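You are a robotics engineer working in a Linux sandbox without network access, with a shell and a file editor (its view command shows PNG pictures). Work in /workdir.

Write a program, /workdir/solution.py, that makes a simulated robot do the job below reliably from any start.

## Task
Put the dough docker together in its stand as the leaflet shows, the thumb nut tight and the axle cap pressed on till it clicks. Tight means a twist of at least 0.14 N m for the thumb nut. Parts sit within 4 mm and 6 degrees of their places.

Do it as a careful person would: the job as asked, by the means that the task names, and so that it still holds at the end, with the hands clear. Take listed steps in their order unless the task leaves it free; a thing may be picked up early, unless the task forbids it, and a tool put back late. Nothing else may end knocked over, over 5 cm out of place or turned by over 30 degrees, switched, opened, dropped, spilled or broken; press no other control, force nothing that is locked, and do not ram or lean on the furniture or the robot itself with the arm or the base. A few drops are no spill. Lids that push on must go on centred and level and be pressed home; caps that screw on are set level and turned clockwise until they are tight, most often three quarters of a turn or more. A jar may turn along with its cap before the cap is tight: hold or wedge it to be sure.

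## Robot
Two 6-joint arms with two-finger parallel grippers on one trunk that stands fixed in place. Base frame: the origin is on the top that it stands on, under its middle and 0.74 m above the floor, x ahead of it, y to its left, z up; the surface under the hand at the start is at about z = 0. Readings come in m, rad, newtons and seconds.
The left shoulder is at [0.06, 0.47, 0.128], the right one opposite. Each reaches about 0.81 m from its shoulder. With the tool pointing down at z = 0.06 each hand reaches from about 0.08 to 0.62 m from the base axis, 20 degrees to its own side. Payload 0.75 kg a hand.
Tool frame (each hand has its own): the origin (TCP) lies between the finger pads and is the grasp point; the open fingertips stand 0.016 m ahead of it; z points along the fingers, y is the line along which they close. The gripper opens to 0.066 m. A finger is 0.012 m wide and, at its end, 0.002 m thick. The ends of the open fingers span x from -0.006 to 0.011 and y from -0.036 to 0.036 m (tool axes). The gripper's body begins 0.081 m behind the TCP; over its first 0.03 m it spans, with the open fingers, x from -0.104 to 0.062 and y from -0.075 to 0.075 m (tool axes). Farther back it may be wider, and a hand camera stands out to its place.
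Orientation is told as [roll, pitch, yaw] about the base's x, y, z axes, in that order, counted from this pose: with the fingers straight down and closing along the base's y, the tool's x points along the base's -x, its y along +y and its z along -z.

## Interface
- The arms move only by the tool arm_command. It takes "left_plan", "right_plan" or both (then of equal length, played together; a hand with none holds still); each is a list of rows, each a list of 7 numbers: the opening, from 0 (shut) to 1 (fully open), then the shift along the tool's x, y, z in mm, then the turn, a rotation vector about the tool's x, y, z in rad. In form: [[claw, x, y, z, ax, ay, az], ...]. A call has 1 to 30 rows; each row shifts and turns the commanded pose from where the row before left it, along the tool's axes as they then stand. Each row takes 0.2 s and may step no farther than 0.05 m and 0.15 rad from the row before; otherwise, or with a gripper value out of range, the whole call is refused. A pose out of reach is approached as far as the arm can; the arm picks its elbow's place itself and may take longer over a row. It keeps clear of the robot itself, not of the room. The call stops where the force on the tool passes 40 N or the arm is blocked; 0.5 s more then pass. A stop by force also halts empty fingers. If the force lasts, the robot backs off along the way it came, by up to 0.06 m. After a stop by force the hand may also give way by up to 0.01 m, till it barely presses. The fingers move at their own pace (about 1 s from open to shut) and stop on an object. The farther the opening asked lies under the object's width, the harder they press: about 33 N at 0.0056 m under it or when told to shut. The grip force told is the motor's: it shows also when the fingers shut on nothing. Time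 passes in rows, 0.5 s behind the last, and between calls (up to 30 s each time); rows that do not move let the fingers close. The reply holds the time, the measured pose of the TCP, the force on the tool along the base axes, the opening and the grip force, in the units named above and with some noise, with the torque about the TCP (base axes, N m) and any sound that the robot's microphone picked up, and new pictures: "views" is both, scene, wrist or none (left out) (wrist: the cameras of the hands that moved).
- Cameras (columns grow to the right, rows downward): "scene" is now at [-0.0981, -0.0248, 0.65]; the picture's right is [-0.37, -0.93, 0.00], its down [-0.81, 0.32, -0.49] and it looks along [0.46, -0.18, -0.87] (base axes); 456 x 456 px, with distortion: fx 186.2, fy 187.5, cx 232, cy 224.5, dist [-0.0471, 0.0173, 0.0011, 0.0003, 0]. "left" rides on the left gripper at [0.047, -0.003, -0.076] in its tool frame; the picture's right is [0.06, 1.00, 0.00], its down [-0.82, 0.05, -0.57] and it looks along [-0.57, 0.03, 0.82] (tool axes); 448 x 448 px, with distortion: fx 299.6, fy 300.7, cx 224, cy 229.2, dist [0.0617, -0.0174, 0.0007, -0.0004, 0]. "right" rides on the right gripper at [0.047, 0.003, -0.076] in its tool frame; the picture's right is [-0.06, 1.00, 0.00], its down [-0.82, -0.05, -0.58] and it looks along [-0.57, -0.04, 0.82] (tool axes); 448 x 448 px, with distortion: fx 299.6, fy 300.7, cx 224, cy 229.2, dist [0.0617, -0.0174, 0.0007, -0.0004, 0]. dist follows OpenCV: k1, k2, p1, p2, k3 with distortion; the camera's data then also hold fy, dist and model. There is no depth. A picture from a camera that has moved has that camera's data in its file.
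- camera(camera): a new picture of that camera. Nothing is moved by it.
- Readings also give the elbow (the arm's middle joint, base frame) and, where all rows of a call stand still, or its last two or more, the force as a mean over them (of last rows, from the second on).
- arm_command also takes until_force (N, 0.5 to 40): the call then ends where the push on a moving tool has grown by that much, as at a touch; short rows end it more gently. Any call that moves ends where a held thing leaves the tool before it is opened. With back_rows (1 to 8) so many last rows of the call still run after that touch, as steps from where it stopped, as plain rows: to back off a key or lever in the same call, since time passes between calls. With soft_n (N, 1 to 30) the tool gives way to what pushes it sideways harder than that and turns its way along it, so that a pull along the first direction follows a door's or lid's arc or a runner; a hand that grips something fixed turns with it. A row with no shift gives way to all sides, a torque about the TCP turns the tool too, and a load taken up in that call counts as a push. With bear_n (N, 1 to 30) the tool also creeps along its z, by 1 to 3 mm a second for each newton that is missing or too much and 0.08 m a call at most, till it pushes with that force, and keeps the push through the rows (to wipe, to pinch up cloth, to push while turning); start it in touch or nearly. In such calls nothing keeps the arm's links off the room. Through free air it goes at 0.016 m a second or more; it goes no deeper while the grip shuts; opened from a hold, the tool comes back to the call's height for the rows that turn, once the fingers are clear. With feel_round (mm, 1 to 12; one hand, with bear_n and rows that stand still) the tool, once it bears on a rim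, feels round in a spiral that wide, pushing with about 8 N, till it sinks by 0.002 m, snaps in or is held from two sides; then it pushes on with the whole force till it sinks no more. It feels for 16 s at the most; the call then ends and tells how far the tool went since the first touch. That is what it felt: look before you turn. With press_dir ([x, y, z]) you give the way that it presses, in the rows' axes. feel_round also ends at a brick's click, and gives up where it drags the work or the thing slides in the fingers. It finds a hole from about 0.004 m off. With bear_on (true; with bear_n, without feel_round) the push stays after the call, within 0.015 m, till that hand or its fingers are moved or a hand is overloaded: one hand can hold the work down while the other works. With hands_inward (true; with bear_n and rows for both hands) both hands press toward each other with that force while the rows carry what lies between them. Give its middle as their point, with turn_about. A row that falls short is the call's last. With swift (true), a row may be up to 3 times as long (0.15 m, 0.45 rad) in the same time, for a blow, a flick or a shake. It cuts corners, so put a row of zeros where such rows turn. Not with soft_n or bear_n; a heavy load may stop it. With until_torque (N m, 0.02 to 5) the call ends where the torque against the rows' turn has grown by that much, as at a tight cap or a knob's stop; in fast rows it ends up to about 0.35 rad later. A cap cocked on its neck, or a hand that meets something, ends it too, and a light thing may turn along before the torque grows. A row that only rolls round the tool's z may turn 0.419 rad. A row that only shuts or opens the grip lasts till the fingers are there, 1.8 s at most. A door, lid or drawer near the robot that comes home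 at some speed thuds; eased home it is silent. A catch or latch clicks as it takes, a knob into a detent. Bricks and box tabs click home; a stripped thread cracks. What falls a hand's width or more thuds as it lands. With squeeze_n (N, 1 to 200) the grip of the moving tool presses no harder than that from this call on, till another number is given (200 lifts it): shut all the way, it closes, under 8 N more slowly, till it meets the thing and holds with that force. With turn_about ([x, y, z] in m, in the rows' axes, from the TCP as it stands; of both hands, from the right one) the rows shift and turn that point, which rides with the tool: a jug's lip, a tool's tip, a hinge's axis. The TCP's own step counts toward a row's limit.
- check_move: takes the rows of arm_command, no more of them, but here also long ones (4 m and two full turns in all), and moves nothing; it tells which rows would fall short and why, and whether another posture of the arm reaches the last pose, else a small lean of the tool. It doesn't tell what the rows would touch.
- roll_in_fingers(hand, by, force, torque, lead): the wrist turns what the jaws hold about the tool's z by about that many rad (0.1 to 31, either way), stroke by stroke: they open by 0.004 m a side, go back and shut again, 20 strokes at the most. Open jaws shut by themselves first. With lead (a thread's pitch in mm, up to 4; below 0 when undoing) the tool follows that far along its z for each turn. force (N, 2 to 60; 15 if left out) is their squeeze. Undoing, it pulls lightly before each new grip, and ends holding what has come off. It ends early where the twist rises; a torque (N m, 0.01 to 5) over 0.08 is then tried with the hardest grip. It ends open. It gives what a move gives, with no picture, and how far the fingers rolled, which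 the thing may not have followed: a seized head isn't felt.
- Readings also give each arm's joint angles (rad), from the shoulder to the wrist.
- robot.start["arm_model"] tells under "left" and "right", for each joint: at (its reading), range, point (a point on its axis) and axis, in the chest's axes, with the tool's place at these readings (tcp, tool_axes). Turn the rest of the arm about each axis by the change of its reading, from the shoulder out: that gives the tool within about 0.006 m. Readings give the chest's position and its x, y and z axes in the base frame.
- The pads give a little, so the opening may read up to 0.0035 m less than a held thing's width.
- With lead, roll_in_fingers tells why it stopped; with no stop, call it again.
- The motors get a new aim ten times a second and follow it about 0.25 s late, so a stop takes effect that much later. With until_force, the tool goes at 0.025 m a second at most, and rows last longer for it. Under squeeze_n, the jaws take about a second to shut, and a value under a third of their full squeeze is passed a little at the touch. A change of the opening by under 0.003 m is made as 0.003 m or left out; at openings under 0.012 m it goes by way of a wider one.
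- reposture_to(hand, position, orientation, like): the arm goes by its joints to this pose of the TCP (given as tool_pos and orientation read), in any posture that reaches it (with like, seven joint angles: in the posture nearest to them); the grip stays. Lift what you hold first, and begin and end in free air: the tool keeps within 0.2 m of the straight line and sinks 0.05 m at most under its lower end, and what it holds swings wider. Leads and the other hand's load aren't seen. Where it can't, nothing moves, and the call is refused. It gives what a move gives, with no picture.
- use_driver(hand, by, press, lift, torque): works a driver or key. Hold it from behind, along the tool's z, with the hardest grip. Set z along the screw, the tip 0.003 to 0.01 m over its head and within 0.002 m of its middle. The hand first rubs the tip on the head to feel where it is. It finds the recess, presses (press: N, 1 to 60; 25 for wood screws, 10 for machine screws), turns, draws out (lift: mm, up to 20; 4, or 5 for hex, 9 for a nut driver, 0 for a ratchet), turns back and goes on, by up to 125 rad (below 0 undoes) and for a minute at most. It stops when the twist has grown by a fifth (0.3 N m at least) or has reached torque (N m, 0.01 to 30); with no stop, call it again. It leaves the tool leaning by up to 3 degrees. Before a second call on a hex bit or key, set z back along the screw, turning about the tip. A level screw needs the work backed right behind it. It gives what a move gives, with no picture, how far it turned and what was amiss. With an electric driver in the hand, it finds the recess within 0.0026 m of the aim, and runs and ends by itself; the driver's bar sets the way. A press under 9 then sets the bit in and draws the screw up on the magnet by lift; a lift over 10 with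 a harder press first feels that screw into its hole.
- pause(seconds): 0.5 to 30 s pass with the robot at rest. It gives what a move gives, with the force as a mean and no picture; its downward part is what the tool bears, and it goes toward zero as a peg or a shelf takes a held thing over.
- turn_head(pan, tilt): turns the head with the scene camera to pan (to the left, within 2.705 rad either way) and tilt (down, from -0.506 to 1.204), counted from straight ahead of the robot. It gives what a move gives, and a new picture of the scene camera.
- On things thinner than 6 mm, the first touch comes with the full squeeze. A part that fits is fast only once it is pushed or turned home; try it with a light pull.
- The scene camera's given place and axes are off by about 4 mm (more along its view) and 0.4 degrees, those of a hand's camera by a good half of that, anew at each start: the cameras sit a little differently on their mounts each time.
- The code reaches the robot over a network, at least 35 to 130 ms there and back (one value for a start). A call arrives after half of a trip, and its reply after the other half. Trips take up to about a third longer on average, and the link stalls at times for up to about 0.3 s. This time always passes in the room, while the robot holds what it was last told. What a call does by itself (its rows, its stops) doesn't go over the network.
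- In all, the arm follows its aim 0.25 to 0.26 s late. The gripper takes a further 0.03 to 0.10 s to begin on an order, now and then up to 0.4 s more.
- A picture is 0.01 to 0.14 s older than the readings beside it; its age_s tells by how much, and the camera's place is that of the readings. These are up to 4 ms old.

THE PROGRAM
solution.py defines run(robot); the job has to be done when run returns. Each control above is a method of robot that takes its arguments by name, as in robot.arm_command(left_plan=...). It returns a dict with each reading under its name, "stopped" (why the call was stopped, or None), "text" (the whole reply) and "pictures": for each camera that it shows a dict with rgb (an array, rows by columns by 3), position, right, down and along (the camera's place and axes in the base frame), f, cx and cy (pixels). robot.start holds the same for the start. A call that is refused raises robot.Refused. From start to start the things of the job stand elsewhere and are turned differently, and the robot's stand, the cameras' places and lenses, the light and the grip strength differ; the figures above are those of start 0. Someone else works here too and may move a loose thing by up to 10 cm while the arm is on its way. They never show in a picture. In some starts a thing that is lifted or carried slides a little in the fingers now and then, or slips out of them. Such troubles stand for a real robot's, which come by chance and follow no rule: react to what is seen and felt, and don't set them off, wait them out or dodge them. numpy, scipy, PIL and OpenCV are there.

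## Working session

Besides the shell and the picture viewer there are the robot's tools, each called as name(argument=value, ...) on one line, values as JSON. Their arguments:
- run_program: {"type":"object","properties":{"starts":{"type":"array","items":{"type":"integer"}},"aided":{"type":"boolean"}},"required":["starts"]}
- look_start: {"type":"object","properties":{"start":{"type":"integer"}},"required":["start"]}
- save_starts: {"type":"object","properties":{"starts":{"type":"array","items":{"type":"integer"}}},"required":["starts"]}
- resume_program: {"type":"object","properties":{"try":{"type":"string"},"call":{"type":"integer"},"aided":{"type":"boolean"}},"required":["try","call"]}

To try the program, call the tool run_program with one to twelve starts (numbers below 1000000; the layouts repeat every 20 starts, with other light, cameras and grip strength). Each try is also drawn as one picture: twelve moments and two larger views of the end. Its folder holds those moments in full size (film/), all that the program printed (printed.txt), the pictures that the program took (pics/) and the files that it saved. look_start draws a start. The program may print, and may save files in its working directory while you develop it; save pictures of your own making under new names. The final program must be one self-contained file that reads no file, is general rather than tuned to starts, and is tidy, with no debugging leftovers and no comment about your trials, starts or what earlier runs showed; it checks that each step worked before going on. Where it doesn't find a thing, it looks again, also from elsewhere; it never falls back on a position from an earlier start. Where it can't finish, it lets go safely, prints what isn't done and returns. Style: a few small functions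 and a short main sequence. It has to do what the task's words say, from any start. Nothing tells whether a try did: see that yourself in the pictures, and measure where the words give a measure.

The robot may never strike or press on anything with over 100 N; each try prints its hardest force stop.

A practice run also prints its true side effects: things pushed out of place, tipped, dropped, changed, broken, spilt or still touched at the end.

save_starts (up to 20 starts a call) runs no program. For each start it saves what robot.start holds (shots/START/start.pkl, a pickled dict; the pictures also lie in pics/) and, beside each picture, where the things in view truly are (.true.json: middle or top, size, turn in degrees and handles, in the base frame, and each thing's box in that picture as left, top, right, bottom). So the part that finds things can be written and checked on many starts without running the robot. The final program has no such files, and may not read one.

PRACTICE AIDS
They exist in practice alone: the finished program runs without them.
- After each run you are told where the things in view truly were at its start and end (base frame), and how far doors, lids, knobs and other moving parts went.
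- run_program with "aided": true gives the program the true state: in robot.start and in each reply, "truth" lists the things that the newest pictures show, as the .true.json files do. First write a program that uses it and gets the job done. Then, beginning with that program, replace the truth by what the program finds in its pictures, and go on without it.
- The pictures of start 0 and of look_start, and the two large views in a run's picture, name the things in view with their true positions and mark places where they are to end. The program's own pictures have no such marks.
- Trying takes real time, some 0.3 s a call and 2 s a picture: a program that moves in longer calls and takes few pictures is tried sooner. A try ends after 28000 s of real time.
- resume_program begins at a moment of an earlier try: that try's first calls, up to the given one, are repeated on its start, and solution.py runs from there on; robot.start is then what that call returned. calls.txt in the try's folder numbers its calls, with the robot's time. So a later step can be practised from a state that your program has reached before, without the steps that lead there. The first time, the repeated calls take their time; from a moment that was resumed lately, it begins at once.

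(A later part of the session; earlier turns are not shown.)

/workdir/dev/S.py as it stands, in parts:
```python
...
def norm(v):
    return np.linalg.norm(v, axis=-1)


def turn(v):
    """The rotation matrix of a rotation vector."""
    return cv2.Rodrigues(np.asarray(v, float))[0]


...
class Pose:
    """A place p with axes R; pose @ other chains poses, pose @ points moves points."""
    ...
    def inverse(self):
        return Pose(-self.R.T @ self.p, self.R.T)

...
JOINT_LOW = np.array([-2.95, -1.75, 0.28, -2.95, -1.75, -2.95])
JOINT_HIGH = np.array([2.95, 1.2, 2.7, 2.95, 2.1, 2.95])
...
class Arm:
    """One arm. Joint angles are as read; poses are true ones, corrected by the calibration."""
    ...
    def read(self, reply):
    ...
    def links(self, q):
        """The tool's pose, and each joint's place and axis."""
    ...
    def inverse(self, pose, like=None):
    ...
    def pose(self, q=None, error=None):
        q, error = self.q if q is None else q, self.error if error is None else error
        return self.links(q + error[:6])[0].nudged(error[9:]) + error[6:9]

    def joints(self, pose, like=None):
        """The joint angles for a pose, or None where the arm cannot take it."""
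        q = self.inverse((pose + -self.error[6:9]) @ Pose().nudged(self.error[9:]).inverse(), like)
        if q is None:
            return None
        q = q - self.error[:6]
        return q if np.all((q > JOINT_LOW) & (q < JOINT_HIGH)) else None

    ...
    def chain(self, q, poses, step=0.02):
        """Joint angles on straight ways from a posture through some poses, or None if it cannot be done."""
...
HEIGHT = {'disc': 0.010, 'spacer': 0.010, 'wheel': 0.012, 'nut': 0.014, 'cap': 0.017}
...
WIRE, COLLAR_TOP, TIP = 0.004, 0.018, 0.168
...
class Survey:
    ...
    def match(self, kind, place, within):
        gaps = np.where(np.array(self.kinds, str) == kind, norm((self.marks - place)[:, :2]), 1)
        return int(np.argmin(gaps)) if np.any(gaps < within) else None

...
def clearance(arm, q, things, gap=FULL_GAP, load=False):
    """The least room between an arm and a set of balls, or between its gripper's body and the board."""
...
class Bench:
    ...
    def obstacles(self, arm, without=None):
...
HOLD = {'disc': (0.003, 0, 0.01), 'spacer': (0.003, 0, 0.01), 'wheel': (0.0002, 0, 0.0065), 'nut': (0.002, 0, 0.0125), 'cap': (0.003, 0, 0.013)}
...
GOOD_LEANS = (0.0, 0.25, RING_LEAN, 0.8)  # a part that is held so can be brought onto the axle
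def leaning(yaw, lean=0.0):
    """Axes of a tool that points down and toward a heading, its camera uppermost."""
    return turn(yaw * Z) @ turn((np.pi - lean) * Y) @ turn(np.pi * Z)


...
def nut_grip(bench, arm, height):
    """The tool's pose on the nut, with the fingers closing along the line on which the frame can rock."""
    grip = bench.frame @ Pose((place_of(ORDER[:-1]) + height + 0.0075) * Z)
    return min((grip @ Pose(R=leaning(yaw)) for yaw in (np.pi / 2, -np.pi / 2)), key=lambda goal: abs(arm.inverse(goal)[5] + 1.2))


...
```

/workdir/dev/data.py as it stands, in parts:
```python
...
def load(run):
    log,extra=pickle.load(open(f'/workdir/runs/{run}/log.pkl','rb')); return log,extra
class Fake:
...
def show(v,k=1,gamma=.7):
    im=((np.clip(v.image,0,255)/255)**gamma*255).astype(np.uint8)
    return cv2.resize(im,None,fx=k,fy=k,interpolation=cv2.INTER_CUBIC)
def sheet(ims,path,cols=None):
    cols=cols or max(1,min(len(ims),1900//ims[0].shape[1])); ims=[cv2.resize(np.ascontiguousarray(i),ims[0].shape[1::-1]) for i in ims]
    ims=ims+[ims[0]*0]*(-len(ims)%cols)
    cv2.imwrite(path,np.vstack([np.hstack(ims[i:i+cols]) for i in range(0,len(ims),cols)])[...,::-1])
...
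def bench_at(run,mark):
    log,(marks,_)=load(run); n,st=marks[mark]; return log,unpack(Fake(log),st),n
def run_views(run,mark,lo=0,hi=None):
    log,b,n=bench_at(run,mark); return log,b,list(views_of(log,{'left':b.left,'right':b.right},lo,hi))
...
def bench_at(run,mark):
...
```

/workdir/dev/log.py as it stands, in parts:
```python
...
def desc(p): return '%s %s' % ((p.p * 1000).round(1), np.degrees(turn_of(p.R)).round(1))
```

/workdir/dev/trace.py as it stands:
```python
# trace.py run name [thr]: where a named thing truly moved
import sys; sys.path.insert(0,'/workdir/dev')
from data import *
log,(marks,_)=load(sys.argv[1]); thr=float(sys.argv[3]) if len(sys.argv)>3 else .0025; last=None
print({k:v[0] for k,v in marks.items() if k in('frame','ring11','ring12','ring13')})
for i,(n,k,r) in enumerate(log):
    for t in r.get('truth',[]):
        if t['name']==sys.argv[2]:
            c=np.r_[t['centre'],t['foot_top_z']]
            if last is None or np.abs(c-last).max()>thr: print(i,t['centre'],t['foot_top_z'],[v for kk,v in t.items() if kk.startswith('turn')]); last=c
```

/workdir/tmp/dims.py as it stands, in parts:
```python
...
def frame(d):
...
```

```bash
cd /workdir && cat > tmp/a3.py <<'E'
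import sys; sys.path.insert(0,'/workdir/dev')
from data import *
def study(run,mark,hand,kind,depth):
    log,b,n=bench_at(run,mark)
    arm=getattr(b,hand); hold=np.array(HOLD[kind])
    for lean in GOOD_LEANS:
        R=leaning(0,lean); tool=Pose(-HEIGHT[kind]/2*Z,R)@Pose(-hold); held=tool.inverse()
        things=b.obstacles(arm,b.frame)
        out=[]
        for yaw in np.arange(20)*np.pi/10:
            at=lambda h:b.frame@Pose((TIP+HEIGHT[kind]+h)*Z,turn(yaw*Z))@held.inverse()
            q=arm.joints(at(.02)); path=None if q is None else arm.chain(q,[at(-depth)],.03)
            if path is None: out.append('-' if q is None else 'p'); continue
            out.append('%.0f/%.2f'%(1000*min(clearance(arm,x,things,.05) for x in [q]+path),min(np.min(JOINT_HIGH-np.array([q]+path)),np.min(np.array([q]+path)-JOINT_LOW))))
        print(hand,kind,lean,' '.join(out))
study('027_start84','ring7','left','wheel',.069)
study('027_start84','ring7','right','wheel',.069)
study('027_start82','ring11','right','nut',.022)
study('027_start82','ring11','left','nut',.022)
E
python3 tmp/a3.py
```

```text
left wheel 0.0 - - - - - - - - - - - - - - - - - - - -
left wheel 0.25 - - - - - - - - - - - - - 84/0.32 85/0.43 85/0.10 - 84/0.19 76/0.46 76/0.30
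left wheel 0.48 47/0.32 - - - - - - - - - - - 82/0.37 84/0.63 84/0.55 85/0.17 - 84/0.27 55/0.64 49/0.60
left wheel 0.8 22/0.48 - - - - - - - - - - - 83/0.53 84/0.74 85/0.86 85/0.42 - 65/0.55 35/0.84 24/0.72
right wheel 0.0 82/0.45 83/0.45 83/0.42 84/0.11 - 86/0.14 85/0.45 84/0.44 83/0.44 83/0.44 82/0.44 82/0.44 83/0.44 84/0.44 85/0.45 86/0.45 85/0.45 84/0.45 83/0.45 82/0.45
right wheel 0.25 73/0.57 82/0.66 82/0.51 83/0.15 - 85/0.19 83/0.54 83/0.62 82/0.52 82/0.42 82/0.31 82/0.22 83/0.14 84/0.10 85/0.09 85/0.12 85/0.17 84/0.26 76/0.36 76/0.46
right wheel 0.48 47/0.64 70/0.82 82/0.66 68/0.24 - 55/0.31 53/0.70 67/0.75 82/0.57 82/0.38 81/0.19 82/0.01 - - - - - 84/0.08 55/0.26 49/0.45
right wheel 0.8 22/0.67 58/0.78 71/0.63 49/0.53 - 21/0.56 19/0.68 48/0.85 71/0.58 83/0.31 82/0.05 - - - - - - - 35/0.15 24/0.41
right nut 0.0 77/0.24 72/0.24 83/0.25 97/0.14 - 107/0.11 97/0.25 87/0.24 93/0.24 112/0.24 122/0.23 111/0.23 92/0.23 87/0.22 98/0.22 107/0.22 99/0.23 98/0.23 81/0.23 72/0.24
right nut 0.25 49/0.35 46/0.47 67/0.52 82/0.18 - 108/0.15 103/0.49 105/0.50 118/0.39 135/0.26 135/0.12 - - - - - - - 65/0.06 45/0.21
right nut 0.48 19/0.43 20/0.64 58/0.65 72/0.27 - 101/0.23 100/0.62 112/0.69 125/0.49 130/0.28 134/0.02 - - - - - - - - 19/0.20
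right nut 0.8 -11/0.49 -0/0.79 30/0.95 61/0.56 - 58/0.49 57/0.89 75/0.86 107/0.57 119/0.28 - - - - - - - - - -4/0.18
left nut 0.0 77/0.26 72/0.25 83/0.25 97/0.25 100/0.25 107/0.24 97/0.24 87/0.24 93/0.24 112/0.24 122/0.25 111/0.25 92/0.25 87/0.26 98/0.26 107/0.16 - 98/0.09 81/0.26 72/0.26
left nut 0.25 49/0.37 46/0.23 67/0.07 - - - - - - - 135/0.13 136/0.27 117/0.40 104/0.51 103/0.54 108/0.20 - 82/0.13 65/0.47 45/0.49
left nut 0.48 19/0.45 20/0.21 - - - - - - - - 134/0.03 135/0.29 135/0.51 123/0.71 112/0.68 109/0.28 - 71/0.21 55/0.60 19/0.65
left nut 0.8 -11/0.50 -0/0.19 - - - - - - - - - 134/0.29 134/0.59 132/0.88 124/0.89 111/0.56 - 59/0.52 29/0.93 -4/0.80
```

```bash
cd /workdir && ls runs/027_start91/film/ && python3 dev/trace.py 027_start91 "docker frame" && python3 - <<'E'
import sys; sys.path.insert(0,'/workdir/dev')
from data import *
log,b,V=run_views('027_start91','find_parts',80,140)
print([v.i for v in V])
sheet([show(v) for v in V[:12]],'/workdir/tmp/o.png',4)
E
```

```text
00_0s.png
01_42s.png
02_73s.png
03_116s.png
04_149s.png
05_211s.png
06_267s.png
07_387s.png
08_492s.png
09_702s.png
10_838s.png
11_973s.png
{}
0 [0.319, -0.054, 0.024] [0.012, 0.036] []
75 [0.318, -0.057, 0.048] [0.034, 0.062] []
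76 [0.319, -0.056, 0.149] [0.135, 0.163] []
77 [0.319, -0.055, 0.151] [0.138, 0.165] []
81 [0.319, -0.055, 0.154] [0.142, 0.167] []
82 [0.17, -0.092, 0.171] [0.084, 0.258] []
83 [0.17, -0.093, 0.15] [0.064, 0.237] []
84 [0.208, -0.085, 0.072] [0.016, 0.128] []
85 [0.221, -0.083, 0.03] [-0.01, 0.07] []
[80, 90, 92, 96, 98, 100, 102, 104, 106, 108, 110, 112, 115, 117, 119, 121, 124, 127, 129, 132, 134, 136, 138]
```

View /workdir/tmp/o.png

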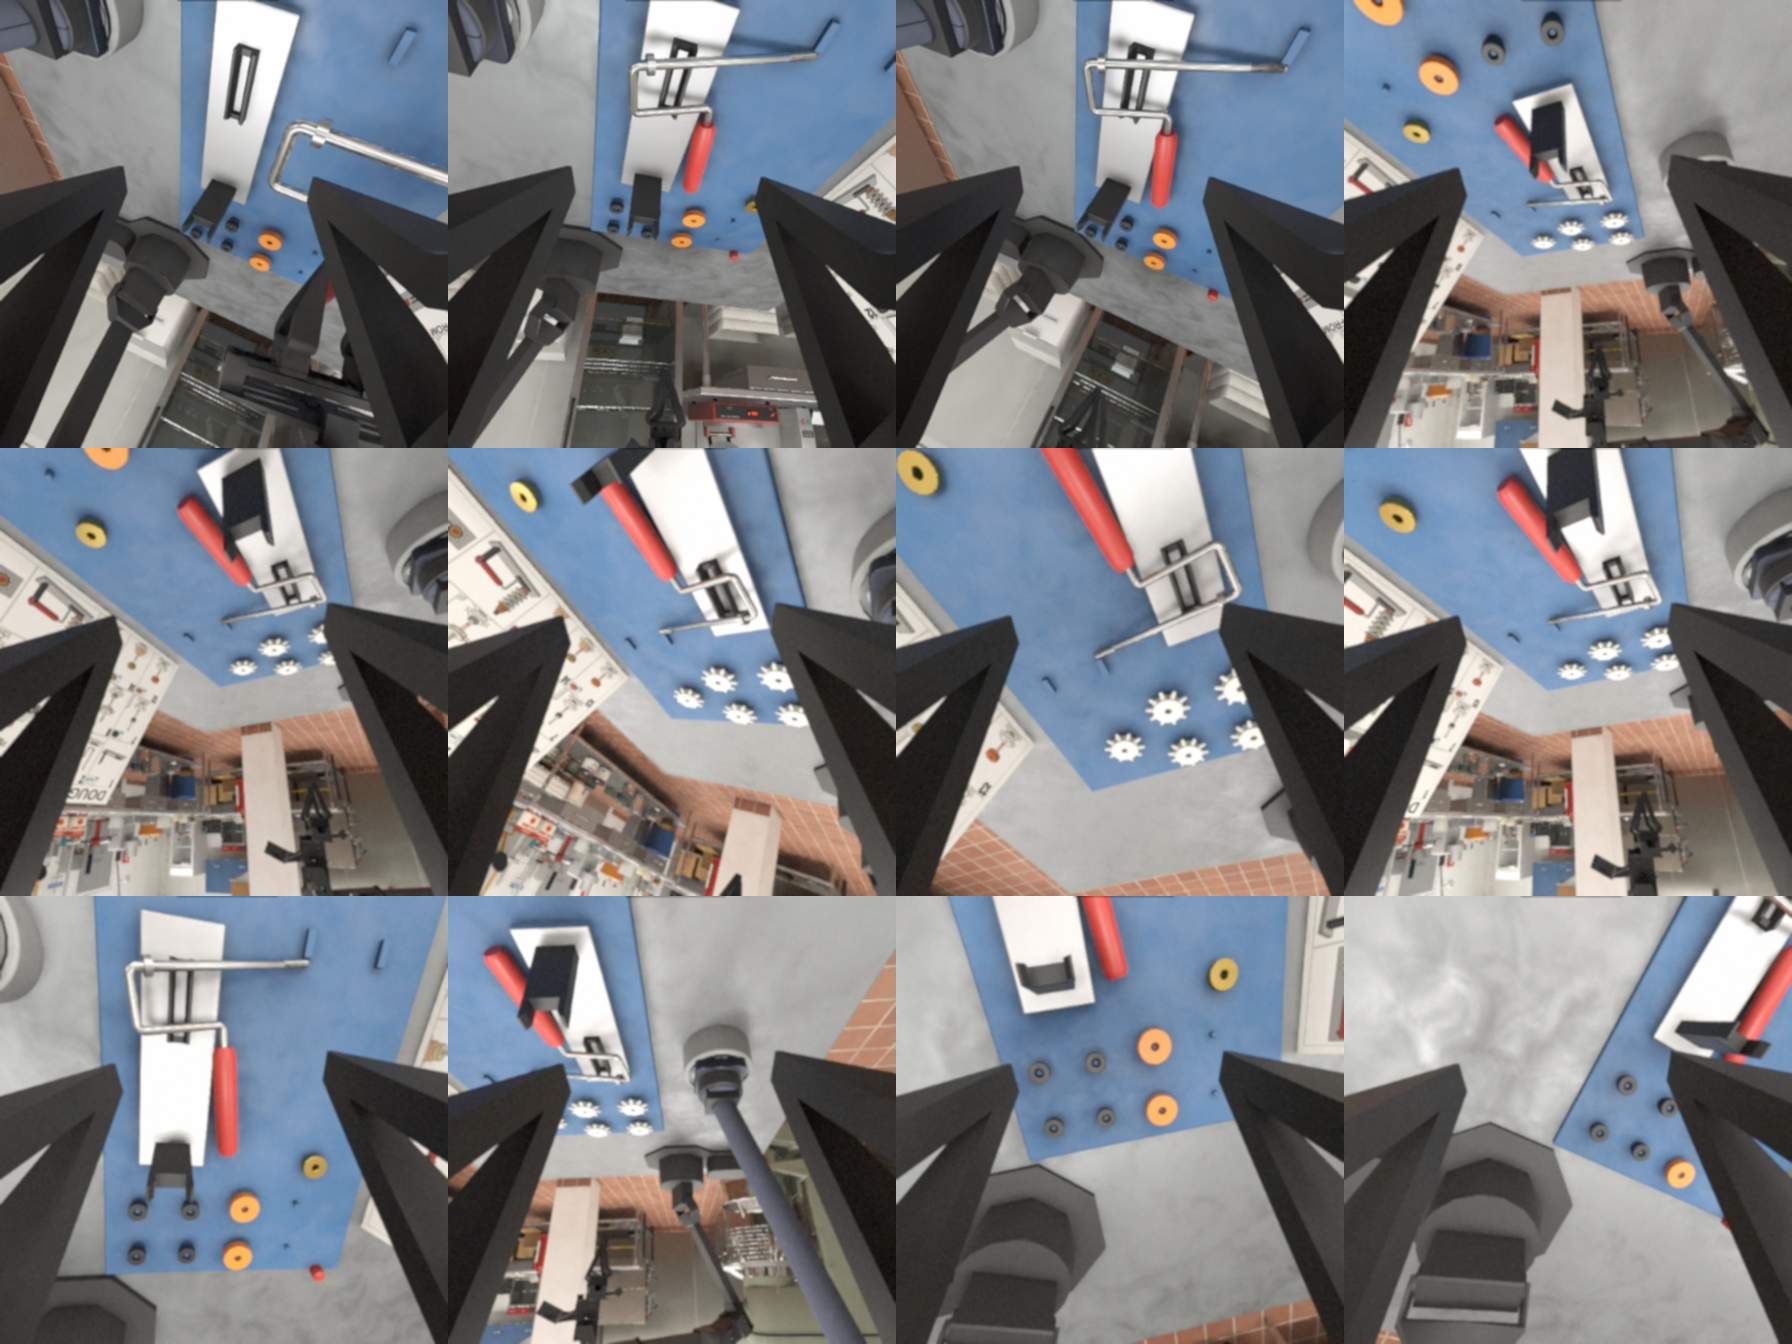

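```bash
cd /workdir && grep -l "mark frame" runs/*/printed.txt | wc -l; grep -nE "left the tool" runs/*/printed.txt | grep stopped: | cut -c1-170; echo; python3 - <<'E'
import re,glob
for f in sorted(glob.glob('/workdir/runs/02[567]*/printed.txt')):
    L=open(f).read().split('\n'); out=[]
    for i,l in enumerate(L):
        m=re.match(r'\s+load \[(.*?)\] \[(.*?)\]',l)
        if m:
            p=[float(x) for x in m[1].split()]; a=[float(x) for x in m[2].split()]
            if max(map(abs,p))>1.5 or max(map(abs,a))>4: out.append((i,p,a))
        m=re.match(r' frame \[(.*?)\] \[(.*?)\] share (.*)',l)
        if m:
            p=[float(x) for x in m[1].split()]; a=[float(x) for x in m[2].split()]
            if (max(map(abs,p))>3 or max(map(abs,a))>3) and float(m[3])>.5: out.append((i,'F',p,a))
    if out: print(f.split('/')[3],out)
E
cat dev/state.py; grep -n "Trouble" runs/025_start46/printed.txt | head -3
```

```text
50
runs/013_start1/printed.txt:21:  [65] stopped: stopped in row 5 (left hand): the held thing left the tool; the commanded pose is now the measured o
runs/017_start1/printed.txt:31:  [70] stopped: stopped in row 2 (right hand): the held thing left the tool; the commanded pose is now the measured 
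runs/018_start22/printed.txt:33:  [252] stopped: stopped in row 5 (left hand): the held thing left the tool; the commanded pose is now the measured o
runs/024_start8/printed.txt:26:  [131] stopped: stopped in row 12 (right hand): the held thing left the tool; the commanded pose is now the measured
runs/024_start9/printed.txt:28:  [158] stopped: stopped in row 14 (right hand): the held thing left the tool; the commanded pose is now the measured
runs/025_start46/printed.txt:51:  [236] stopped: stopped in row 12 (left hand): the held thing left the tool; the commanded pose is now the measured 
runs/025_start49/printed.txt:62:  [281] stopped: stopped in row 6 (left hand): the held thing left the tool; the commanded pose is now the measured o
runs/026_start61/printed.txt:27:  [149] stopped: stopped in row 5 (left hand): the held thing left the tool; the commanded pose is now the measured o
runs/026_start65/printed.txt:27:  [155] stopped: stopped in row 5 (left hand): the held thing left the tool; the commanded pose is now the measured o
runs/026_start67/printed.txt:141:  [586] stopped: stopped in row 7 (right hand): the held thing left the tool; the commanded pose is now the measured 

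025_start43 [(117, [-1.1, 1.3, 2.1], [-6.4, -6.4, -0.0])]
025_start54 [(38, [-0.0, -0.0, -3.2], [2.8, -0.0, 0.0])]
026_start61 [(9, 'F', [9.7, -1.1, 0.9], [-0.3, -1.3, -1.4])]
026_start63 [(111, [0.2, 0.1, -4.0], [-0.8, 2.0, -0.0])]
026_start64 [(18, [0.7, -0.2, -2.4], [0.6, 2.5, 0.0]), (30, [-0.4, -0.1, -2.2], [2.6, -2.8, -0.0])]
026_start66 [(18, [0.0, 0.1, -3.5], [-0.2, 0.5, -0.0]), (111, [-0.4, 0.0, -4.8], [-0.6, 1.2, 0.0])]
027_start82 [(18, 'F', [2.9, -0.1, 1.0], [-0.1, -3.9, 0.1]), (190, [0.7, 0.1, 2.0], [-0.2, -0.2, -0.0])]
027_start87 [(21, 'F', [-3.7, 0.8, -2.9], [0.1, 1.7, 0.0])]
027_start88 [(129, [0.2, -0.3, -2.9], [2.8, 0.8, -0.0])]
# state.py run mark -> tmp/state.py ; prints the call number
import sys,pickle,base64
log,(marks,_)=pickle.load(open(f'/workdir/runs/{sys.argv[1]}/log.pkl','rb'))
n,st=marks[sys.argv[2]]
open('/workdir/tmp/state.py','w').write('STATE = %r\n'%base64.b64encode(pickle.dumps(st)).decode())
total=sum(1 for l in open(f'/workdir/runs/{sys.argv[1]}/calls.txt') if l.strip()[:1].isdigit())
print('call',n,'of',len(log)-1,'calls.txt has',total)
52:Trouble: stopped in row 12 (left hand): the held thing left the tool
57:Trouble: the axle is not to be seen
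62:Trouble: the axle is not to be seen
```

```bash
cd /workdir && for x in 024_start8:26 024_start9:28 025_start46:51 025_start49:62 026_start61:27 026_start65:27 026_start67:141; do f=runs/${x%:*}/printed.txt; n=${x#*:}; echo "== $x"; sed -n "$((n-4)),$((n+4))p" $f | cut -c1-110; done
```

```text
== 024_start8:26
   press [ 0. -0. -6.] [0.9, 6.4, 10.8] [  4.  -9.  -9.  32.  -6. -10.]
pressed 6 False [-2.4 -0.6 -8.6] axis [-0.028  0.004  1.   ] cap ([0.168, -0.006, 0.197], 1) frame ([0.17, -0.
   press [  0.  -0. -12.] [1.3, 14.2, 16.4] [  6. -21. -20.  39.  -6.   5.]
pressed 12 False [ -2.   -6.1 -15.3] axis [-0.066  0.035  0.997] cap ([0.167, -0.006, 0.195], 1) frame ([0.17,
  [131] stopped: stopped in row 12 (right hand): the held thing left the tool; the commanded pose is now the m
call last):
  File "solution.py", line 1534, in run
    click = arm.press(mouth, -f * bench.frame.R[:, 2]); say('pressed %d %s' % (f, click))
  File "solution.py", line 249, in press
== 024_start9:28
crept [-0.2 -0.1 -8.6] axis [0.002 0.008 1.   ] cap ([0.168, -0.005, 0.196], 0) frame ([0.17, -0.094, 0.11], 1
  [155] heard: snap
   press [ 0.  0. -6.] [3.2, 10.0, 18.6] [  7. -20.  -4.  47. -13.   4.]
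pressed 6 False [ 1.4 -1.1 -9.6] axis [-0.04   0.013  0.999] cap ([0.17, -0.006, 0.195], 1) frame ([0.17, -0.0
  [158] stopped: stopped in row 14 (right hand): the held thing left the tool; the commanded pose is now the m
call last):
  File "solution.py", line 1534, in run
    click = arm.press(mouth, -f * bench.frame.R[:, 2]); say('pressed %d %s' % (f, click))
  File "solution.py", line 249, in press
== 025_start46:51
  load [ 0.3 -0.1  0.1] [-0.  -0.1 -0. ] share 0.46 0.60
  tip [-1.9  1.7  1.1] 0.51
  load [-0.5 -0.6  0.2] [-0.  -0.2  0. ] share 0.63 0.73
  before [-0.  -0.   2.1] inside 10.4
  [236] stopped: stopped in row 12 (left hand): the held thing left the tool; the commanded pose is now the me
Trouble: stopped in row 12 (left hand): the held thing left the tool
  tip [-10.8  -0.1   2. ] 0.4
  tip [ 1.3 -3.7  1. ] 0.35
stand [172.6 -80.9  23.8] [ 0.   0.  -0.3] [172.5 -80.2  23.9] [ 0.   0.  -0.2] share 0.65 2
== 025_start49:62
  on axle spacer [-0.1  0.3  0.8] share 0.61 colour 1.00 under 0.82
mark ring5 268 t=531
 pick wheel left lean 0.48 seen 0.80 colour 1.00 [ 0.1 -0.   0.1]
  off [ 0.1 -0.2  0.6]
  [281] stopped: stopped in row 6 (left hand): the held thing left the tool; the commanded pose is now the mea
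Trouble: stopped in row 6 (left hand): the held thing left the tool
  tip [-0.3  0.9 -0.2] 0.73
  on axle wheel [ 1.  -0.2 -0.9] share 0.44 colour 0.92 under 0.99
 locate wheel [150. 115.  24.] [148.6 120.9  31.9] [  0.    0.  -16.5] share 0.78 colour 1.00 3
== 026_start61:27
  on axle disc [-0.2  0.9  0.6] share 0.78 colour 0.88 under 0.00
mark ring1 136 t=298
 pick wheel left lean 0.48 seen 0.68 colour 1.00 [-0.4 -0.2 -0.1]
  off [ 0.2  0.2 -0. ]
  [149] stopped: stopped in row 5 (left hand): the held thing left the tool; the commanded pose is now the mea
Trouble: stopped in row 5 (left hand): the held thing left the tool
  tip [-3.7  1.9 -0.2] 0.73
  on axle wheel [-0.4 -0.1 -0.1] share 0.35 colour 0.03 under 0.86
 locate wheel [149. 202.  24.] [141.4 213.4  34.3] [  50.8   -9.8 -160.1] share 0.67 colour 1.00 3
== 026_start65:27
mark ring1 140 t=308
 pick wheel left lean 0.48 seen 0.71 colour 1.00 [ 0.  -0.2  0.2]
  off [ 0.9 -1.7  0.5]
  load [-0.1  0.3  0.2] [-0.  -0.1 -0. ] share 0.51 0.59
  [155] stopped: stopped in row 5 (left hand): the held thing left the tool; the commanded pose is now the mea
Trouble: stopped in row 5 (left hand): the held thing left the tool
  tip [-2.2  1.8 -0.2] 0.78
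  on axle wheel [-0.8 -0.1 -0.3] share 0.33 colour 0.00 under 0.87
 locate wheel [162. 219.  24.] [162.6 226.4  31.4] [-19.2  17.4  -9.5] share 0.72 colour 1.00 3
== 026_start67:141
 locate nut [ 404. -200.   26.] [ 405.7 -198.2   25.8] [0. 0. 0.] share 0.65 colour 1.00 3
 pick nut right lean 0.01 seen 0.71 colour 1.00 [ 0.2  0.2 -0.2]
  off [-0.1  1.6 -0.4]
  load [-0.5 -0.  -0. ] [-0.  0.  0.] share 0.89 0.91
  [586] stopped: stopped in row 7 (right hand): the held thing left the tool; the commanded pose is now the me
Trouble: stopped in row 7 (right hand): the held thing left the tool
  tip [-9.  -1.3 -0.1] 0.82
  on axle nut [ 0.1 -0.6  8.9] share 0.20 colour 0.10 under 1.00
 locate nut [ 374. -212.   26.] [ 374.6 -211.3   25.9] [0. 0. 0.] share 0.72 colour 1.00 3
```

```bash
cd /workdir && grep -h "Trouble" runs/02[4-7]*/printed.txt | grep -v forced | sed -E 's/row [0-9]+/row N/; s/at [0-9]+ N/at N/' | cut -c1-90 | sort | uniq -c | sort -rn; grep -n "not where it was" runs/0*/printed.txt | cut -c1-100; sed -n 194,204p runs/027_start83/printed.txt | cut -c1-120; sed -n 165,176p runs/027_start88/printed.txt | cut -c1-120
```

```text
     15 Trouble: the axle is not to be seen
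     14 Trouble in freeing the right hand: there is no room to set the cap down
     12 Trouble: a cap is not to be seen
     11 Trouble: a wheel is not to be seen
      7 Trouble: there is no room to take the spacer
      7 Trouble: the right arm cannot reach that far
      6 Trouble: there is no room to reach the axle
      5 Trouble: there is no room to take the frame
      5 Trouble: the fingers have missed the cap
      4 Trouble: the fingers have missed the nut
      4 Trouble: the cap cannot be turned upright
      4 Trouble: stopped in row N (left hand): the held thing left the tool
      3 Trouble: there is no room to take the cap
      3 Trouble: stopped in row N (right hand): the force on the tool passed its limit at N (the r
      2 Trouble: there is no room to take the wheel
      2 Trouble: there is no room to set the cap down
      2 Trouble: the stand is not to be seen
      2 Trouble: the nut is not where it was
      2 Trouble: stopped in row N (left hand): the force on the tool passed its limit at N (the re
      1 Trouble: the nut is not in its place
      1 Trouble: the frame is not to be seen
      1 Trouble: the fingers have missed the wheel
      1 Trouble: the cap is not where it was
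      1 Trouble: stopped in row N (right hand): the held thing left the tool
runs/020_start22/printed.txt:33:FAILED the spacer is not where it was
runs/020_start22/printed.txt:89:FAILED the wheel is not where it was
runs/025_start49/printed.txt:122:Trouble: the nut is not where it was
runs/026_start70/printed.txt:115:Trouble: the nut is not where it was
runs/027_start88/printed.txt:171:Trouble: the cap is not where it was
  before [-0.9 -0.7  0.9] inside 7.2
  [795] heard: snap
   press [ 0.  0. -5.] [2.2, -2.3, 10.9] [  0. -13.  -3.  17. -10.   4.]
  tip [-3.6 -1.3  0. ] 0.86
  on axle cap [-0.4 -0.1  0.5] share 0.82 colour 1.00 under 0.43
mark ring13 803 t=1593
Trouble: the fingers have missed the nut
  tip [-3.2 -1.3  0. ] 0.7
  tip [ 1.8 -0.9  0. ] 0.74
mark set_upright 837 t=1664
ALL DONE
   step q6 0.068 T 0.290 0.0276
   step q6 0.088 T 0.318 0.0276
  tip [ 0.4  1.  -0.1] 0.77
  on axle nut [-0.2  0.   1.1] share 0.60 colour 1.00 under 0.53
mark ring12 698 t=1351
 pick cap right lean 0.80 seen 0.00 colour 0.00 [0. 0. 0.]
Trouble: the cap is not where it was
  tip [ 1.   0.8 -0.1] 0.81
  on axle cap [-0.4 -0.3 -0.3] share 0.11 colour 0.00 under 1.00
 locate cap [ 363. -465.   29.] [ 383.3 -457.1   12.7] [-60.1  70.7  67.1] share 0.80 colour 1.00 3
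 pick cap right lean 0.80 seen 0.80 colour 1.00 [-0.2  0.  -0.3]
  off [ 0.4  0.1 -0.4]
```

```bash
cd /workdir && cat dev/sub.py && cat > tmp/a4.py <<'E'
import sys; sys.path.insert(0,'/workdir/dev')
from data import *
log,b,n=bench_at('027_start83','ring13')
print(desc(b.frame), desc(nut_grip(b,b.right,0)))
a=b.right
for i in range(803,824):
    nm,k,r=log[i]; a.read(r)
    print(i,[(kk[:5],len(v) if isinstance(v,list) else v) for kk,v in k.items()],desc(a.pose()),r['right_ft_force'],r['right_finger_gap'],[t['centre'] for t in r.get('truth',[]) if t['name']=='thumb nut'])
E
python3 tmp/a4.py
```

```text
def sub(f,a,b):
    f=f if f.startswith('/') else '/workdir/'+f
    s=open(f).read(); assert s.count(a)==1,(f,a,s.count(a)); open(f,'w').write(s.replace(a,b))
[224.5 -57.   27.5] [ 0.5 -1.2 -0.4] [221.  -58.2 187. ] [-126.   126.8   -0.9]
803 [('left_', 1), ('views', 'wrist')] [ 264.6 -402.   256.4] [-27.9 176.4   0.5] [0.8, -0.9, -0.3] 0.0656 [[0.217, -0.056, 0.174]]
804 [('right', 2)] [ 264.6 -402.   256.4] [-27.9 176.4   0.5] [0.8, 1.1, -1.2] 0.0656 [[0.217, -0.056, 0.174]]
805 [('left_', 30)] [ 264.5 -402.   256.5] [-27.8 176.2   0.5] [0.8, 0.5, -0.4] 0.0656 [[0.217, -0.056, 0.174]]
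806 [('left_', 12)] [ 264.5 -402.   256.5] [-27.8 176.2   0.5] [0.5, -0.5, -1.1] 0.0656 [[0.217, -0.056, 0.174]]
807 [('right', 15)] [218.1 -59.9 224.5] [-127.2  127.3   -0.5] [-4.0, -11.3, -4.0] 0.0656 [[0.217, -0.056, 0.174]]
808 [('right', 8)] [220.7 -56.9 196.8] [-125.8  126.3   -0. ] [4.7, 12.1, 3.5] 0.0656 [[0.217, -0.056, 0.174]]
809 [('right', 5)] [222.7 -58.2 183.1] [-125.9  127.1   -1.1] [0.7, 2.2, 4.3] 0.0656 [[0.217, -0.056, 0.174]]
810 [('right', 4)] [221.5 -59.  190. ] [-125.7  126.9   -1. ] [2.2, 3.4, -3.2] 0.0656 [[0.217, -0.056, 0.174]]
811 [('right', 3)] [220.7 -57.3 181.6] [-126.7  126.9   -1.1] [-2.4, -6.6, -2.1] 0.0656 [[0.217, -0.056, 0.174]]
812 [('right', 2)] [220.6 -57.2 181.6] [-126.7  126.9   -1.1] [-1.1, -5.2, 1.0] 0.0348 [[0.216, -0.056, 0.174]]
813 [('right', 2)] [220.8 -56.8 181.5] [-126.7  126.8   -1. ] [2.2, 5.7, 1.8] 0.0656 [[0.216, -0.056, 0.174]]
814 [('right', 7)] [219.2 -58.3 238. ] [-127.   126.6   -0.8] [-4.5, -11.7, -6.7] 0.0656 [[0.216, -0.056, 0.174]]
815 [('right', 2)] [219.5 -58.3 238. ] [-126.9  126.5   -1.1] [-0.7, -2.6, 0.1] 0.0497 [[0.216, -0.056, 0.174]]
816 [('right', 22)] [178.6 -58.5 258.8] [-174.7    0.8  -42.4] [0.8, 12.6, 4.6] 0.0497 [[0.216, -0.056, 0.174]]
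817 [('right', 4)] [179.1 -58.5 241.1] [-174.8   -0.3  -42.8] [0.2, 13.5, 3.8] 0.0497 [[0.216, -0.056, 0.174]]
818 [('right', 1), ('views', 'wrist')] [179.1 -58.5 241.1] [-174.8   -0.3  -42.8] [1.5, 12.8, 3.5] 0.0497 [[0.216, -0.056, 0.174]]
819 [('right', 8)] [262.  -60.2 239.8] [174.8   0.3  42.9] [-4.3, -11.4, -4.0] 0.0497 [[0.216, -0.056, 0.174]]
820 [('right', 1), ('views', 'wrist')] [262.1 -60.1 239.9] [174.7   0.3  43.1] [-3.5, -10.1, -3.0] 0.0497 [[0.216, -0.056, 0.174]]
821 [('right', 2)] [262.2 -60.  240.1] [174.7   0.3  43.1] [1.0, 0.2, 0.0] 0.0656 [[0.216, -0.056, 0.174]]
822 [('right', 22)] [224.4 -57.4 232.4] [-125.7  127.7   -1.4] [-4.9, -11.4, -6.3] 0.0656 [[0.216, -0.056, 0.174]]
823 [('right', 9)] [221.3 -58.6 193.9] [-126.2  126.1   -0.5] [4.2, 11.8, 3.1] 0.0656 [[0.216, -0.056, 0.174]]
```

```bash
cd /workdir && cat > tmp/fr.py <<'E'
import sys,os; sys.path.insert(0,'/workdir/dev')
from data import *
D={}
for d in sorted(glob.glob('/workdir/runs/02[67]_start*')):
    run=os.path.basename(d); log,_=load(run)
    if len(log)<500: continue
    for h in ('left','right'):
        a=Arm(Fake(log),h); cmd=None; rows=[]
        qprev=a.q; cmd=a.told; okk=True
        for i,(n,k,r) in enumerate(log):
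            if i==0: continue
            a.read(r); qs=[]
            if n=='arm_command' and h+'_plan' in k:
                for row in k[h+'_plan']:
                    cmd=cmd@Pose(np.array(row[1:4])/1000,turn(row[4:7])); qs.append(a.inverse(cmd,a.q))
                if r['stopped']: cmd=a.told; qs=[]
            if len(qs)>2 and all(q is not None for q in qs) and len(k)==1:
                rows.append((i,np.array(qs),qprev,a.q,norm((a.links(a.q)[1][3]-a.shoulder)[:2]),a.gap))
            qprev=a.q
        D[run,h]=rows
pickle.dump(D,open('/workdir/tmp/fr.pkl','wb'))
E
python3 tmp/fr.py; cat > tmp/fr2.py <<'E'
import pickle,numpy as np
np.set_printoptions(precision=1,suppress=True,linewidth=200)
D=pickle.load(open('/workdir/tmp/fr.pkl','rb'))
for key,rows in D.items():
    out=[]
    for j in range(6):
        A=[];y=[]
        for i,qs,qp,q,reach,gap in rows:
            d=np.diff(qs[:,j]); d=d[np.abs(d)>2e-4]
            if len(d)>0 and abs(q[j]-qp[j])>.004 and np.all(np.sign(d[-4:])==np.sign(q[j]-qp[j])):
                s=np.sign(d[-1]); sag=[0,.048*reach,.005,0,0,0][j]; fr=[.0025,.004+.033*reach,.007,.0025,.0043,.0037][j]
                if j!=1 or reach>.3: A.append([1,s]); y.append((q[j]-qs[-1,j])-(sag-s*fr))
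        A,y=np.array(A),np.array(y)*1000; c=np.linalg.lstsq(A,y,rcond=None)[0]
        out.append('%5.1f %5.1f (%.1f)'%(c[0],c[1],np.median(np.abs(y-A@c))*1.48))
    print(key[0][4:],key[1][0],' | '.join(out))
E
python3 tmp/fr2.py
```

```text
start61 l   0.4   1.4 (4.6) |  -6.9  -0.1 (3.8) |  -0.9  -1.1 (4.2) |   4.1   1.5 (6.1) |  -1.6  -0.5 (4.4) |  -2.1   0.7 (6.2)
start61 r   0.4   1.7 (3.7) |  -8.8  -0.3 (6.7) |   3.5  -0.3 (10.2) |  -6.2   0.5 (4.2) |  -0.5   0.3 (5.6) |  -5.5   1.4 (9.7)
start62 l -47.3   7.1 (65.5) | -17.7  -6.0 (24.5) | -16.2   0.5 (22.1) |   1.1   3.8 (21.4) |  -9.0   0.2 (11.1) |  18.3  -0.2 (46.1)
start62 r -159.2 191.2 (522.7) | -57.0 -36.9 (137.1) | 252.8  -0.5 (379.9) | 209.0  40.8 (379.8) |  85.5 -107.2 (278.5) | -10.5  71.8 (132.5)
start63 l  -3.5  -0.6 (3.2) |  -1.2  -0.9 (4.0) |  -3.9   0.3 (6.9) |  15.1   0.4 (4.1) |   0.7  -0.5 (4.6) |  -4.3   0.7 (4.8)
start63 r   0.0   0.1 (2.7) |  -3.8   0.8 (6.1) |  -9.9   1.3 (7.2) |  -3.2  -1.1 (8.7) |   3.5   1.5 (5.2) |  -8.0   0.9 (13.4)
start64 l  -6.4  -0.1 (4.1) |  -4.7  -2.5 (4.5) |  -1.1   0.0 (5.3) |  20.7   0.3 (4.0) |   2.9  -0.2 (5.0) |  -8.7   0.9 (5.9)
start64 r  -1.4   0.4 (2.6) |  -8.1  -0.1 (3.5) |  -2.7  -0.5 (4.9) |  -4.1   0.7 (5.2) |   2.7   0.7 (4.7) |   1.6   0.1 (4.4)
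start65 l  -4.2   2.0 (3.5) |  -5.4   0.1 (3.2) |  -2.6  -1.6 (5.1) |   4.7   0.4 (5.8) |  -0.8   0.3 (4.4) |  -5.2   0.4 (4.5)
start65 r  -0.6  -0.0 (1.8) |  -2.7   0.8 (7.6) |  -9.7   1.3 (7.0) |  -2.2  -0.2 (4.5) |   6.2   1.0 (7.3) |  -3.3   0.4 (7.0)
start66 l  -6.4   0.2 (3.6) |  -2.2   0.0 (4.1) |  -3.1  -1.0 (4.3) |  15.5   0.5 (6.2) |   1.3  -0.1 (4.9) |  -7.1   1.3 (4.2)
start66 r  -0.7   1.1 (6.4) |  -7.3  -0.0 (5.4) |   0.3  -0.2 (8.1) |  -5.1   0.2 (15.4) |  -2.3   0.8 (6.2) |  -4.6   2.9 (16.2)
start67 l  -2.8   0.0 (4.5) |  -4.4   0.7 (5.8) |   0.7  -1.2 (7.2) |  17.3  -0.4 (4.5) |  -2.7  -0.2 (4.5) |  -4.8  -0.7 (4.7)
start67 r   2.5   1.2 (4.5) | -11.8  -0.2 (5.2) |   4.0  -1.9 (10.9) |  -6.9   1.0 (9.0) |  -4.0   1.8 (9.2) |  -2.0   3.5 (7.4)
start68 l  -0.9   1.8 (5.5) |  -5.6  -0.7 (4.1) |  -0.3   0.1 (6.3) |  13.0  -0.1 (6.4) |   0.8  -0.3 (4.9) |  -2.6  -0.4 (6.2)
start68 r  -2.6   3.3 (6.1) | -14.5   0.4 (5.4) |   7.1  -1.4 (9.4) |  -4.7   1.5 (7.7) |  -3.9   0.8 (7.2) |  -6.6   2.4 (7.6)
start69 l  -5.8   0.1 (3.2) |  -2.6  -0.6 (5.7) |  -4.6  -1.5 (4.6) |  13.9  -0.7 (6.4) |   6.3  -1.0 (7.0) |  -9.2  -0.9 (5.7)
start69 r   1.1   0.7 (3.9) |  -4.9  -1.5 (6.2) | -10.1   1.4 (7.4) |  -4.6   1.0 (9.6) |   4.0   1.4 (7.5) |  -3.5   2.6 (12.8)
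start70 l  -1.8  -0.1 (4.0) |  -6.4  -1.4 (2.9) |   0.8  -0.2 (5.7) |  16.2   0.2 (4.9) |  -0.9  -0.1 (4.9) |  -1.8   0.1 (6.1)
start70 r   0.6   1.8 (4.5) | -16.0  -0.6 (4.4) |   1.6   0.4 (6.6) |  -3.0   1.3 (10.6) |   1.8   0.8 (5.3) |  -0.4   3.0 (9.6)
start71 l  -7.2  -1.1 (5.9) |  -0.6   0.8 (4.8) | -12.2   1.5 (6.1) |  13.1  -1.1 (8.6) |   3.6   2.1 (6.5) |  -8.0   0.3 (7.2)
start71 r 1473.8  80.4 (2299.2) | -158.2 -21.5 (258.4) | 207.7 -25.7 (336.6) | -221.6 -37.8 (696.0) | -74.2   0.1 (145.0) | 238.7 -16.6 (378.9)
start73 l  -2.4   0.6 (4.7) |  -9.5  -0.0 (6.8) |  -6.0  -0.0 (5.7) |   7.3   0.2 (11.2) |   2.9   0.6 (5.9) |  -7.5   3.1 (10.9)
start73 r   0.9   0.2 (2.9) |  -4.1  -1.7 (4.3) |  -3.0  -1.1 (4.2) |  -6.4   0.1 (5.5) |   0.9   0.9 (4.3) |   1.6   0.9 (5.4)
start82 l  -1.1   0.1 (5.6) |  -3.0  -0.6 (3.3) |  -0.7  -0.8 (7.0) |  16.3  -0.3 (4.3) |  -3.2  -0.2 (4.7) |  -0.1  -0.2 (4.1)
start82 r   0.9   0.1 (4.1) |  -7.9  -1.0 (5.6) |  -0.3   0.2 (4.4) | -11.3  -0.2 (6.0) |   1.8   1.0 (5.7) |   3.5   0.3 (4.5)
start83 l  -3.5  -0.5 (3.0) |  -3.9  -1.6 (4.7) |   2.6  -1.1 (5.7) |  15.9   0.9 (4.8) |  -0.8  -0.3 (5.6) |  -2.8   0.7 (5.6)
start83 r   2.2   1.1 (4.3) |  -5.3   0.4 (8.1) | -13.3  -0.5 (14.0) |  -3.6   0.6 (9.0) |   6.8   0.6 (9.7) |  -2.2   1.5 (7.8)
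start84 l   0.1  -1.0 (5.5) |   5.8  -1.6 (7.1) | -14.0   1.6 (16.3) |  16.7  -0.5 (4.8) |   4.1  -0.1 (8.7) |  -1.2   0.5 (5.1)
start84 r   2.1   1.2 (3.2) |  -8.4  -0.9 (3.3) |  -2.6  -1.3 (4.2) |  -3.7   0.9 (5.5) |   3.2  -0.0 (3.7) |   1.5   0.3 (4.7)
start87 l  -3.9  -0.7 (5.4) |  -1.0   1.0 (3.2) |  -7.3  -0.5 (7.0) |  15.9  -1.1 (6.0) |   1.4  -0.8 (4.7) |  -5.1  -0.9 (5.5)
start87 r   2.6   0.4 (4.0) |  -6.7  -0.5 (4.9) |  -1.5  -1.3 (6.0) | -12.6  -0.8 (5.4) |   4.8   1.1 (7.5) |   3.0   1.4 (5.9)
start88 l  -4.5  -0.3 (3.9) |  -3.2  -0.4 (3.6) |  -4.5   0.4 (3.8) |  17.5  -0.3 (4.7) |   1.4  -1.0 (4.4) |  -6.1  -0.6 (4.3)
start88 r  -0.7   1.1 (4.7) |  -6.6   0.1 (4.0) |  -0.6  -2.0 (6.1) |  -6.0   1.2 (9.6) |  -4.1   0.4 (5.3) |  -3.2   4.0 (8.6)
start89 l  -7.8  -0.6 (3.7) |  -1.4   0.1 (3.8) |  -0.1  -0.9 (4.0) |  18.5   0.9 (5.3) |  -3.0  -0.1 (6.0) | -10.3   1.0 (5.3)
start89 r   0.1   1.5 (5.4) | -12.6  -0.9 (4.8) |   5.2  -0.4 (9.9) |  -2.8   0.5 (7.5) |  -3.8   0.4 (5.6) |  -3.5   4.1 (8.0)
start90 l  -4.8  -0.7 (3.5) |  -1.3  -2.2 (6.0) |  -8.3   0.7 (4.8) |  15.5  -1.6 (5.5) |   5.3   0.5 (5.0) |  -4.8  -1.2 (6.0)
start90 r   5.5   1.0 (5.3) |  -5.9  -0.9 (5.0) |  -1.2   0.9 (5.8) |  -4.8  -0.3 (8.5) |  -1.4   1.4 (6.0) |   1.2   3.1 (9.5)
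start94 l  -6.2   0.5 (3.5) |  -5.1  -0.6 (3.1) |   2.3  -1.3 (5.2) |  16.6   0.0 (6.3) |  -2.7   0.1 (5.9) |  -7.5  -0.5 (4.5)
start94 r   1.3   0.4 (3.3) |  -9.8  -1.1 (5.3) |  -5.1  -1.2 (4.6) |  -7.1   0.7 (9.4) |   1.9  -0.5 (4.1) |   0.1   2.2 (6.4)
```

```bash
cd /workdir && python3 - <<'E'
import re,glob,numpy as np
for f in sorted(glob.glob('/workdir/runs/027*/printed.txt')):
    out=[]
    for l in open(f):
        m=re.match(r'\s+stroke (\S+)\.\.(\S+) \[\s*(\S+)\s+(\S+)\s+([\d.]+).*height (\S+) (\S+)',l)
        if m: out.append('%+.0f,%+.0f,%+.1f'%(float(m[3]),float(m[4]),float(m[5])-float(m[6])-159.5))
    print(f.split('/')[3][4:],' '.join(out)); print('    ',[l.split()[4] for l in open(f) if 'step q6' in l][-12:])
E
```

```text
start82 
     []
start83 +2,+0,+2.2 -1,-0,+5.4 -1,-0,+3.5 +2,+1,-0.9 +2,+1,-1.2 -1,+0,+6.0 +1,-0,-1.7 +1,+0,+0.0 +1,+0,-0.6 +1,+0,-0.1 +1,+0,-0.3 +1,+0,+0.4
     ['0.100', '0.160', '0.198', '0.208', '0.230', '0.222', '0.251', '0.238', '0.270', '0.287', '0.292', '0.291']
start84 
     []
start86 
     []
start87 +0,+2,+2.9 +1,+1,+3.2 -1,+1,+2.3 +0,+0,+1.5 -0,+0,+2.4 -1,-0,+1.0 -1,-1,+1.6 -1,-1,+2.4 -1,-1,+2.3 -1,-1,-0.2 +1,+1,+0.6 +1,+1,+2.7 +0,+2,+2.7
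     ['0.196', '0.192', '0.205', '0.229', '0.240', '0.236', '0.268', '0.272', '0.282', '0.299', '0.289', '0.248']
start88 +0,+3,+1.0 +0,+2,-0.1 -0,+2,+0.3 -0,+2,+0.4 -0,+2,+0.7 +1,+2,-0.6 +0,+2,+0.0 +0,+2,-0.5 +0,+2,-1.1 +0,+2,-0.5 +1,+2,-1.4 +1,+2,-1.3 -1,+1,+2.0
     ['0.220', '0.217', '0.266', '0.260', '0.264', '0.282', '0.283', '0.287', '0.293', '0.277', '0.290', '0.318']
start89 +0,+2,+0.8 +0,+2,-0.1 -0,+2,+0.3 +0,+2,+0.4 -1,+1,-0.4 -1,+1,-0.8 -1,+1,-0.6 -1,+1,+0.5 -1,+2,+0.7 -1,+1,+1.3 -1,+1,+0.9 +1,+1,+1.4 +0,-0,-0.8
     ['0.219', '0.203', '0.219', '0.252', '0.279', '0.249', '0.292', '0.295', '0.279', '0.262', '0.297', '0.310']
start90 -0,-0,+0.4 +2,+1,+1.7 -1,+0,-2.4 +1,+2,-0.7 +1,+1,-0.3 +0,+1,+0.0 +0,+1,+0.7 +2,+1,+1.2 +1,+2,-0.6 +1,+2,-0.5 -1,+1,+0.8 -0,-1,+0.8 -1,-1,+1.5
     ['0.130', '0.220', '0.220', '0.230', '0.263', '0.240', '0.270', '0.290', '0.263', '0.276', '0.266', '0.247']
start91 
     []
start94 -0,+1,-0.6 -1,+1,+0.0 -0,+1,+1.1 -0,+0,+0.0 -1,+1,+0.6 -0,+1,+0.7 -0,+1,+1.2 +0,+1,+0.6 -1,+0,-1.3 -1,+1,-0.3 -0,+1,+0.4 -0,+1,+0.8 -0,-1,+1.3
     ['0.254', '0.223', '0.220', '0.243', '0.276', '0.260', '0.267', '0.286', '0.264', '0.263', '0.296', '0.357']
```

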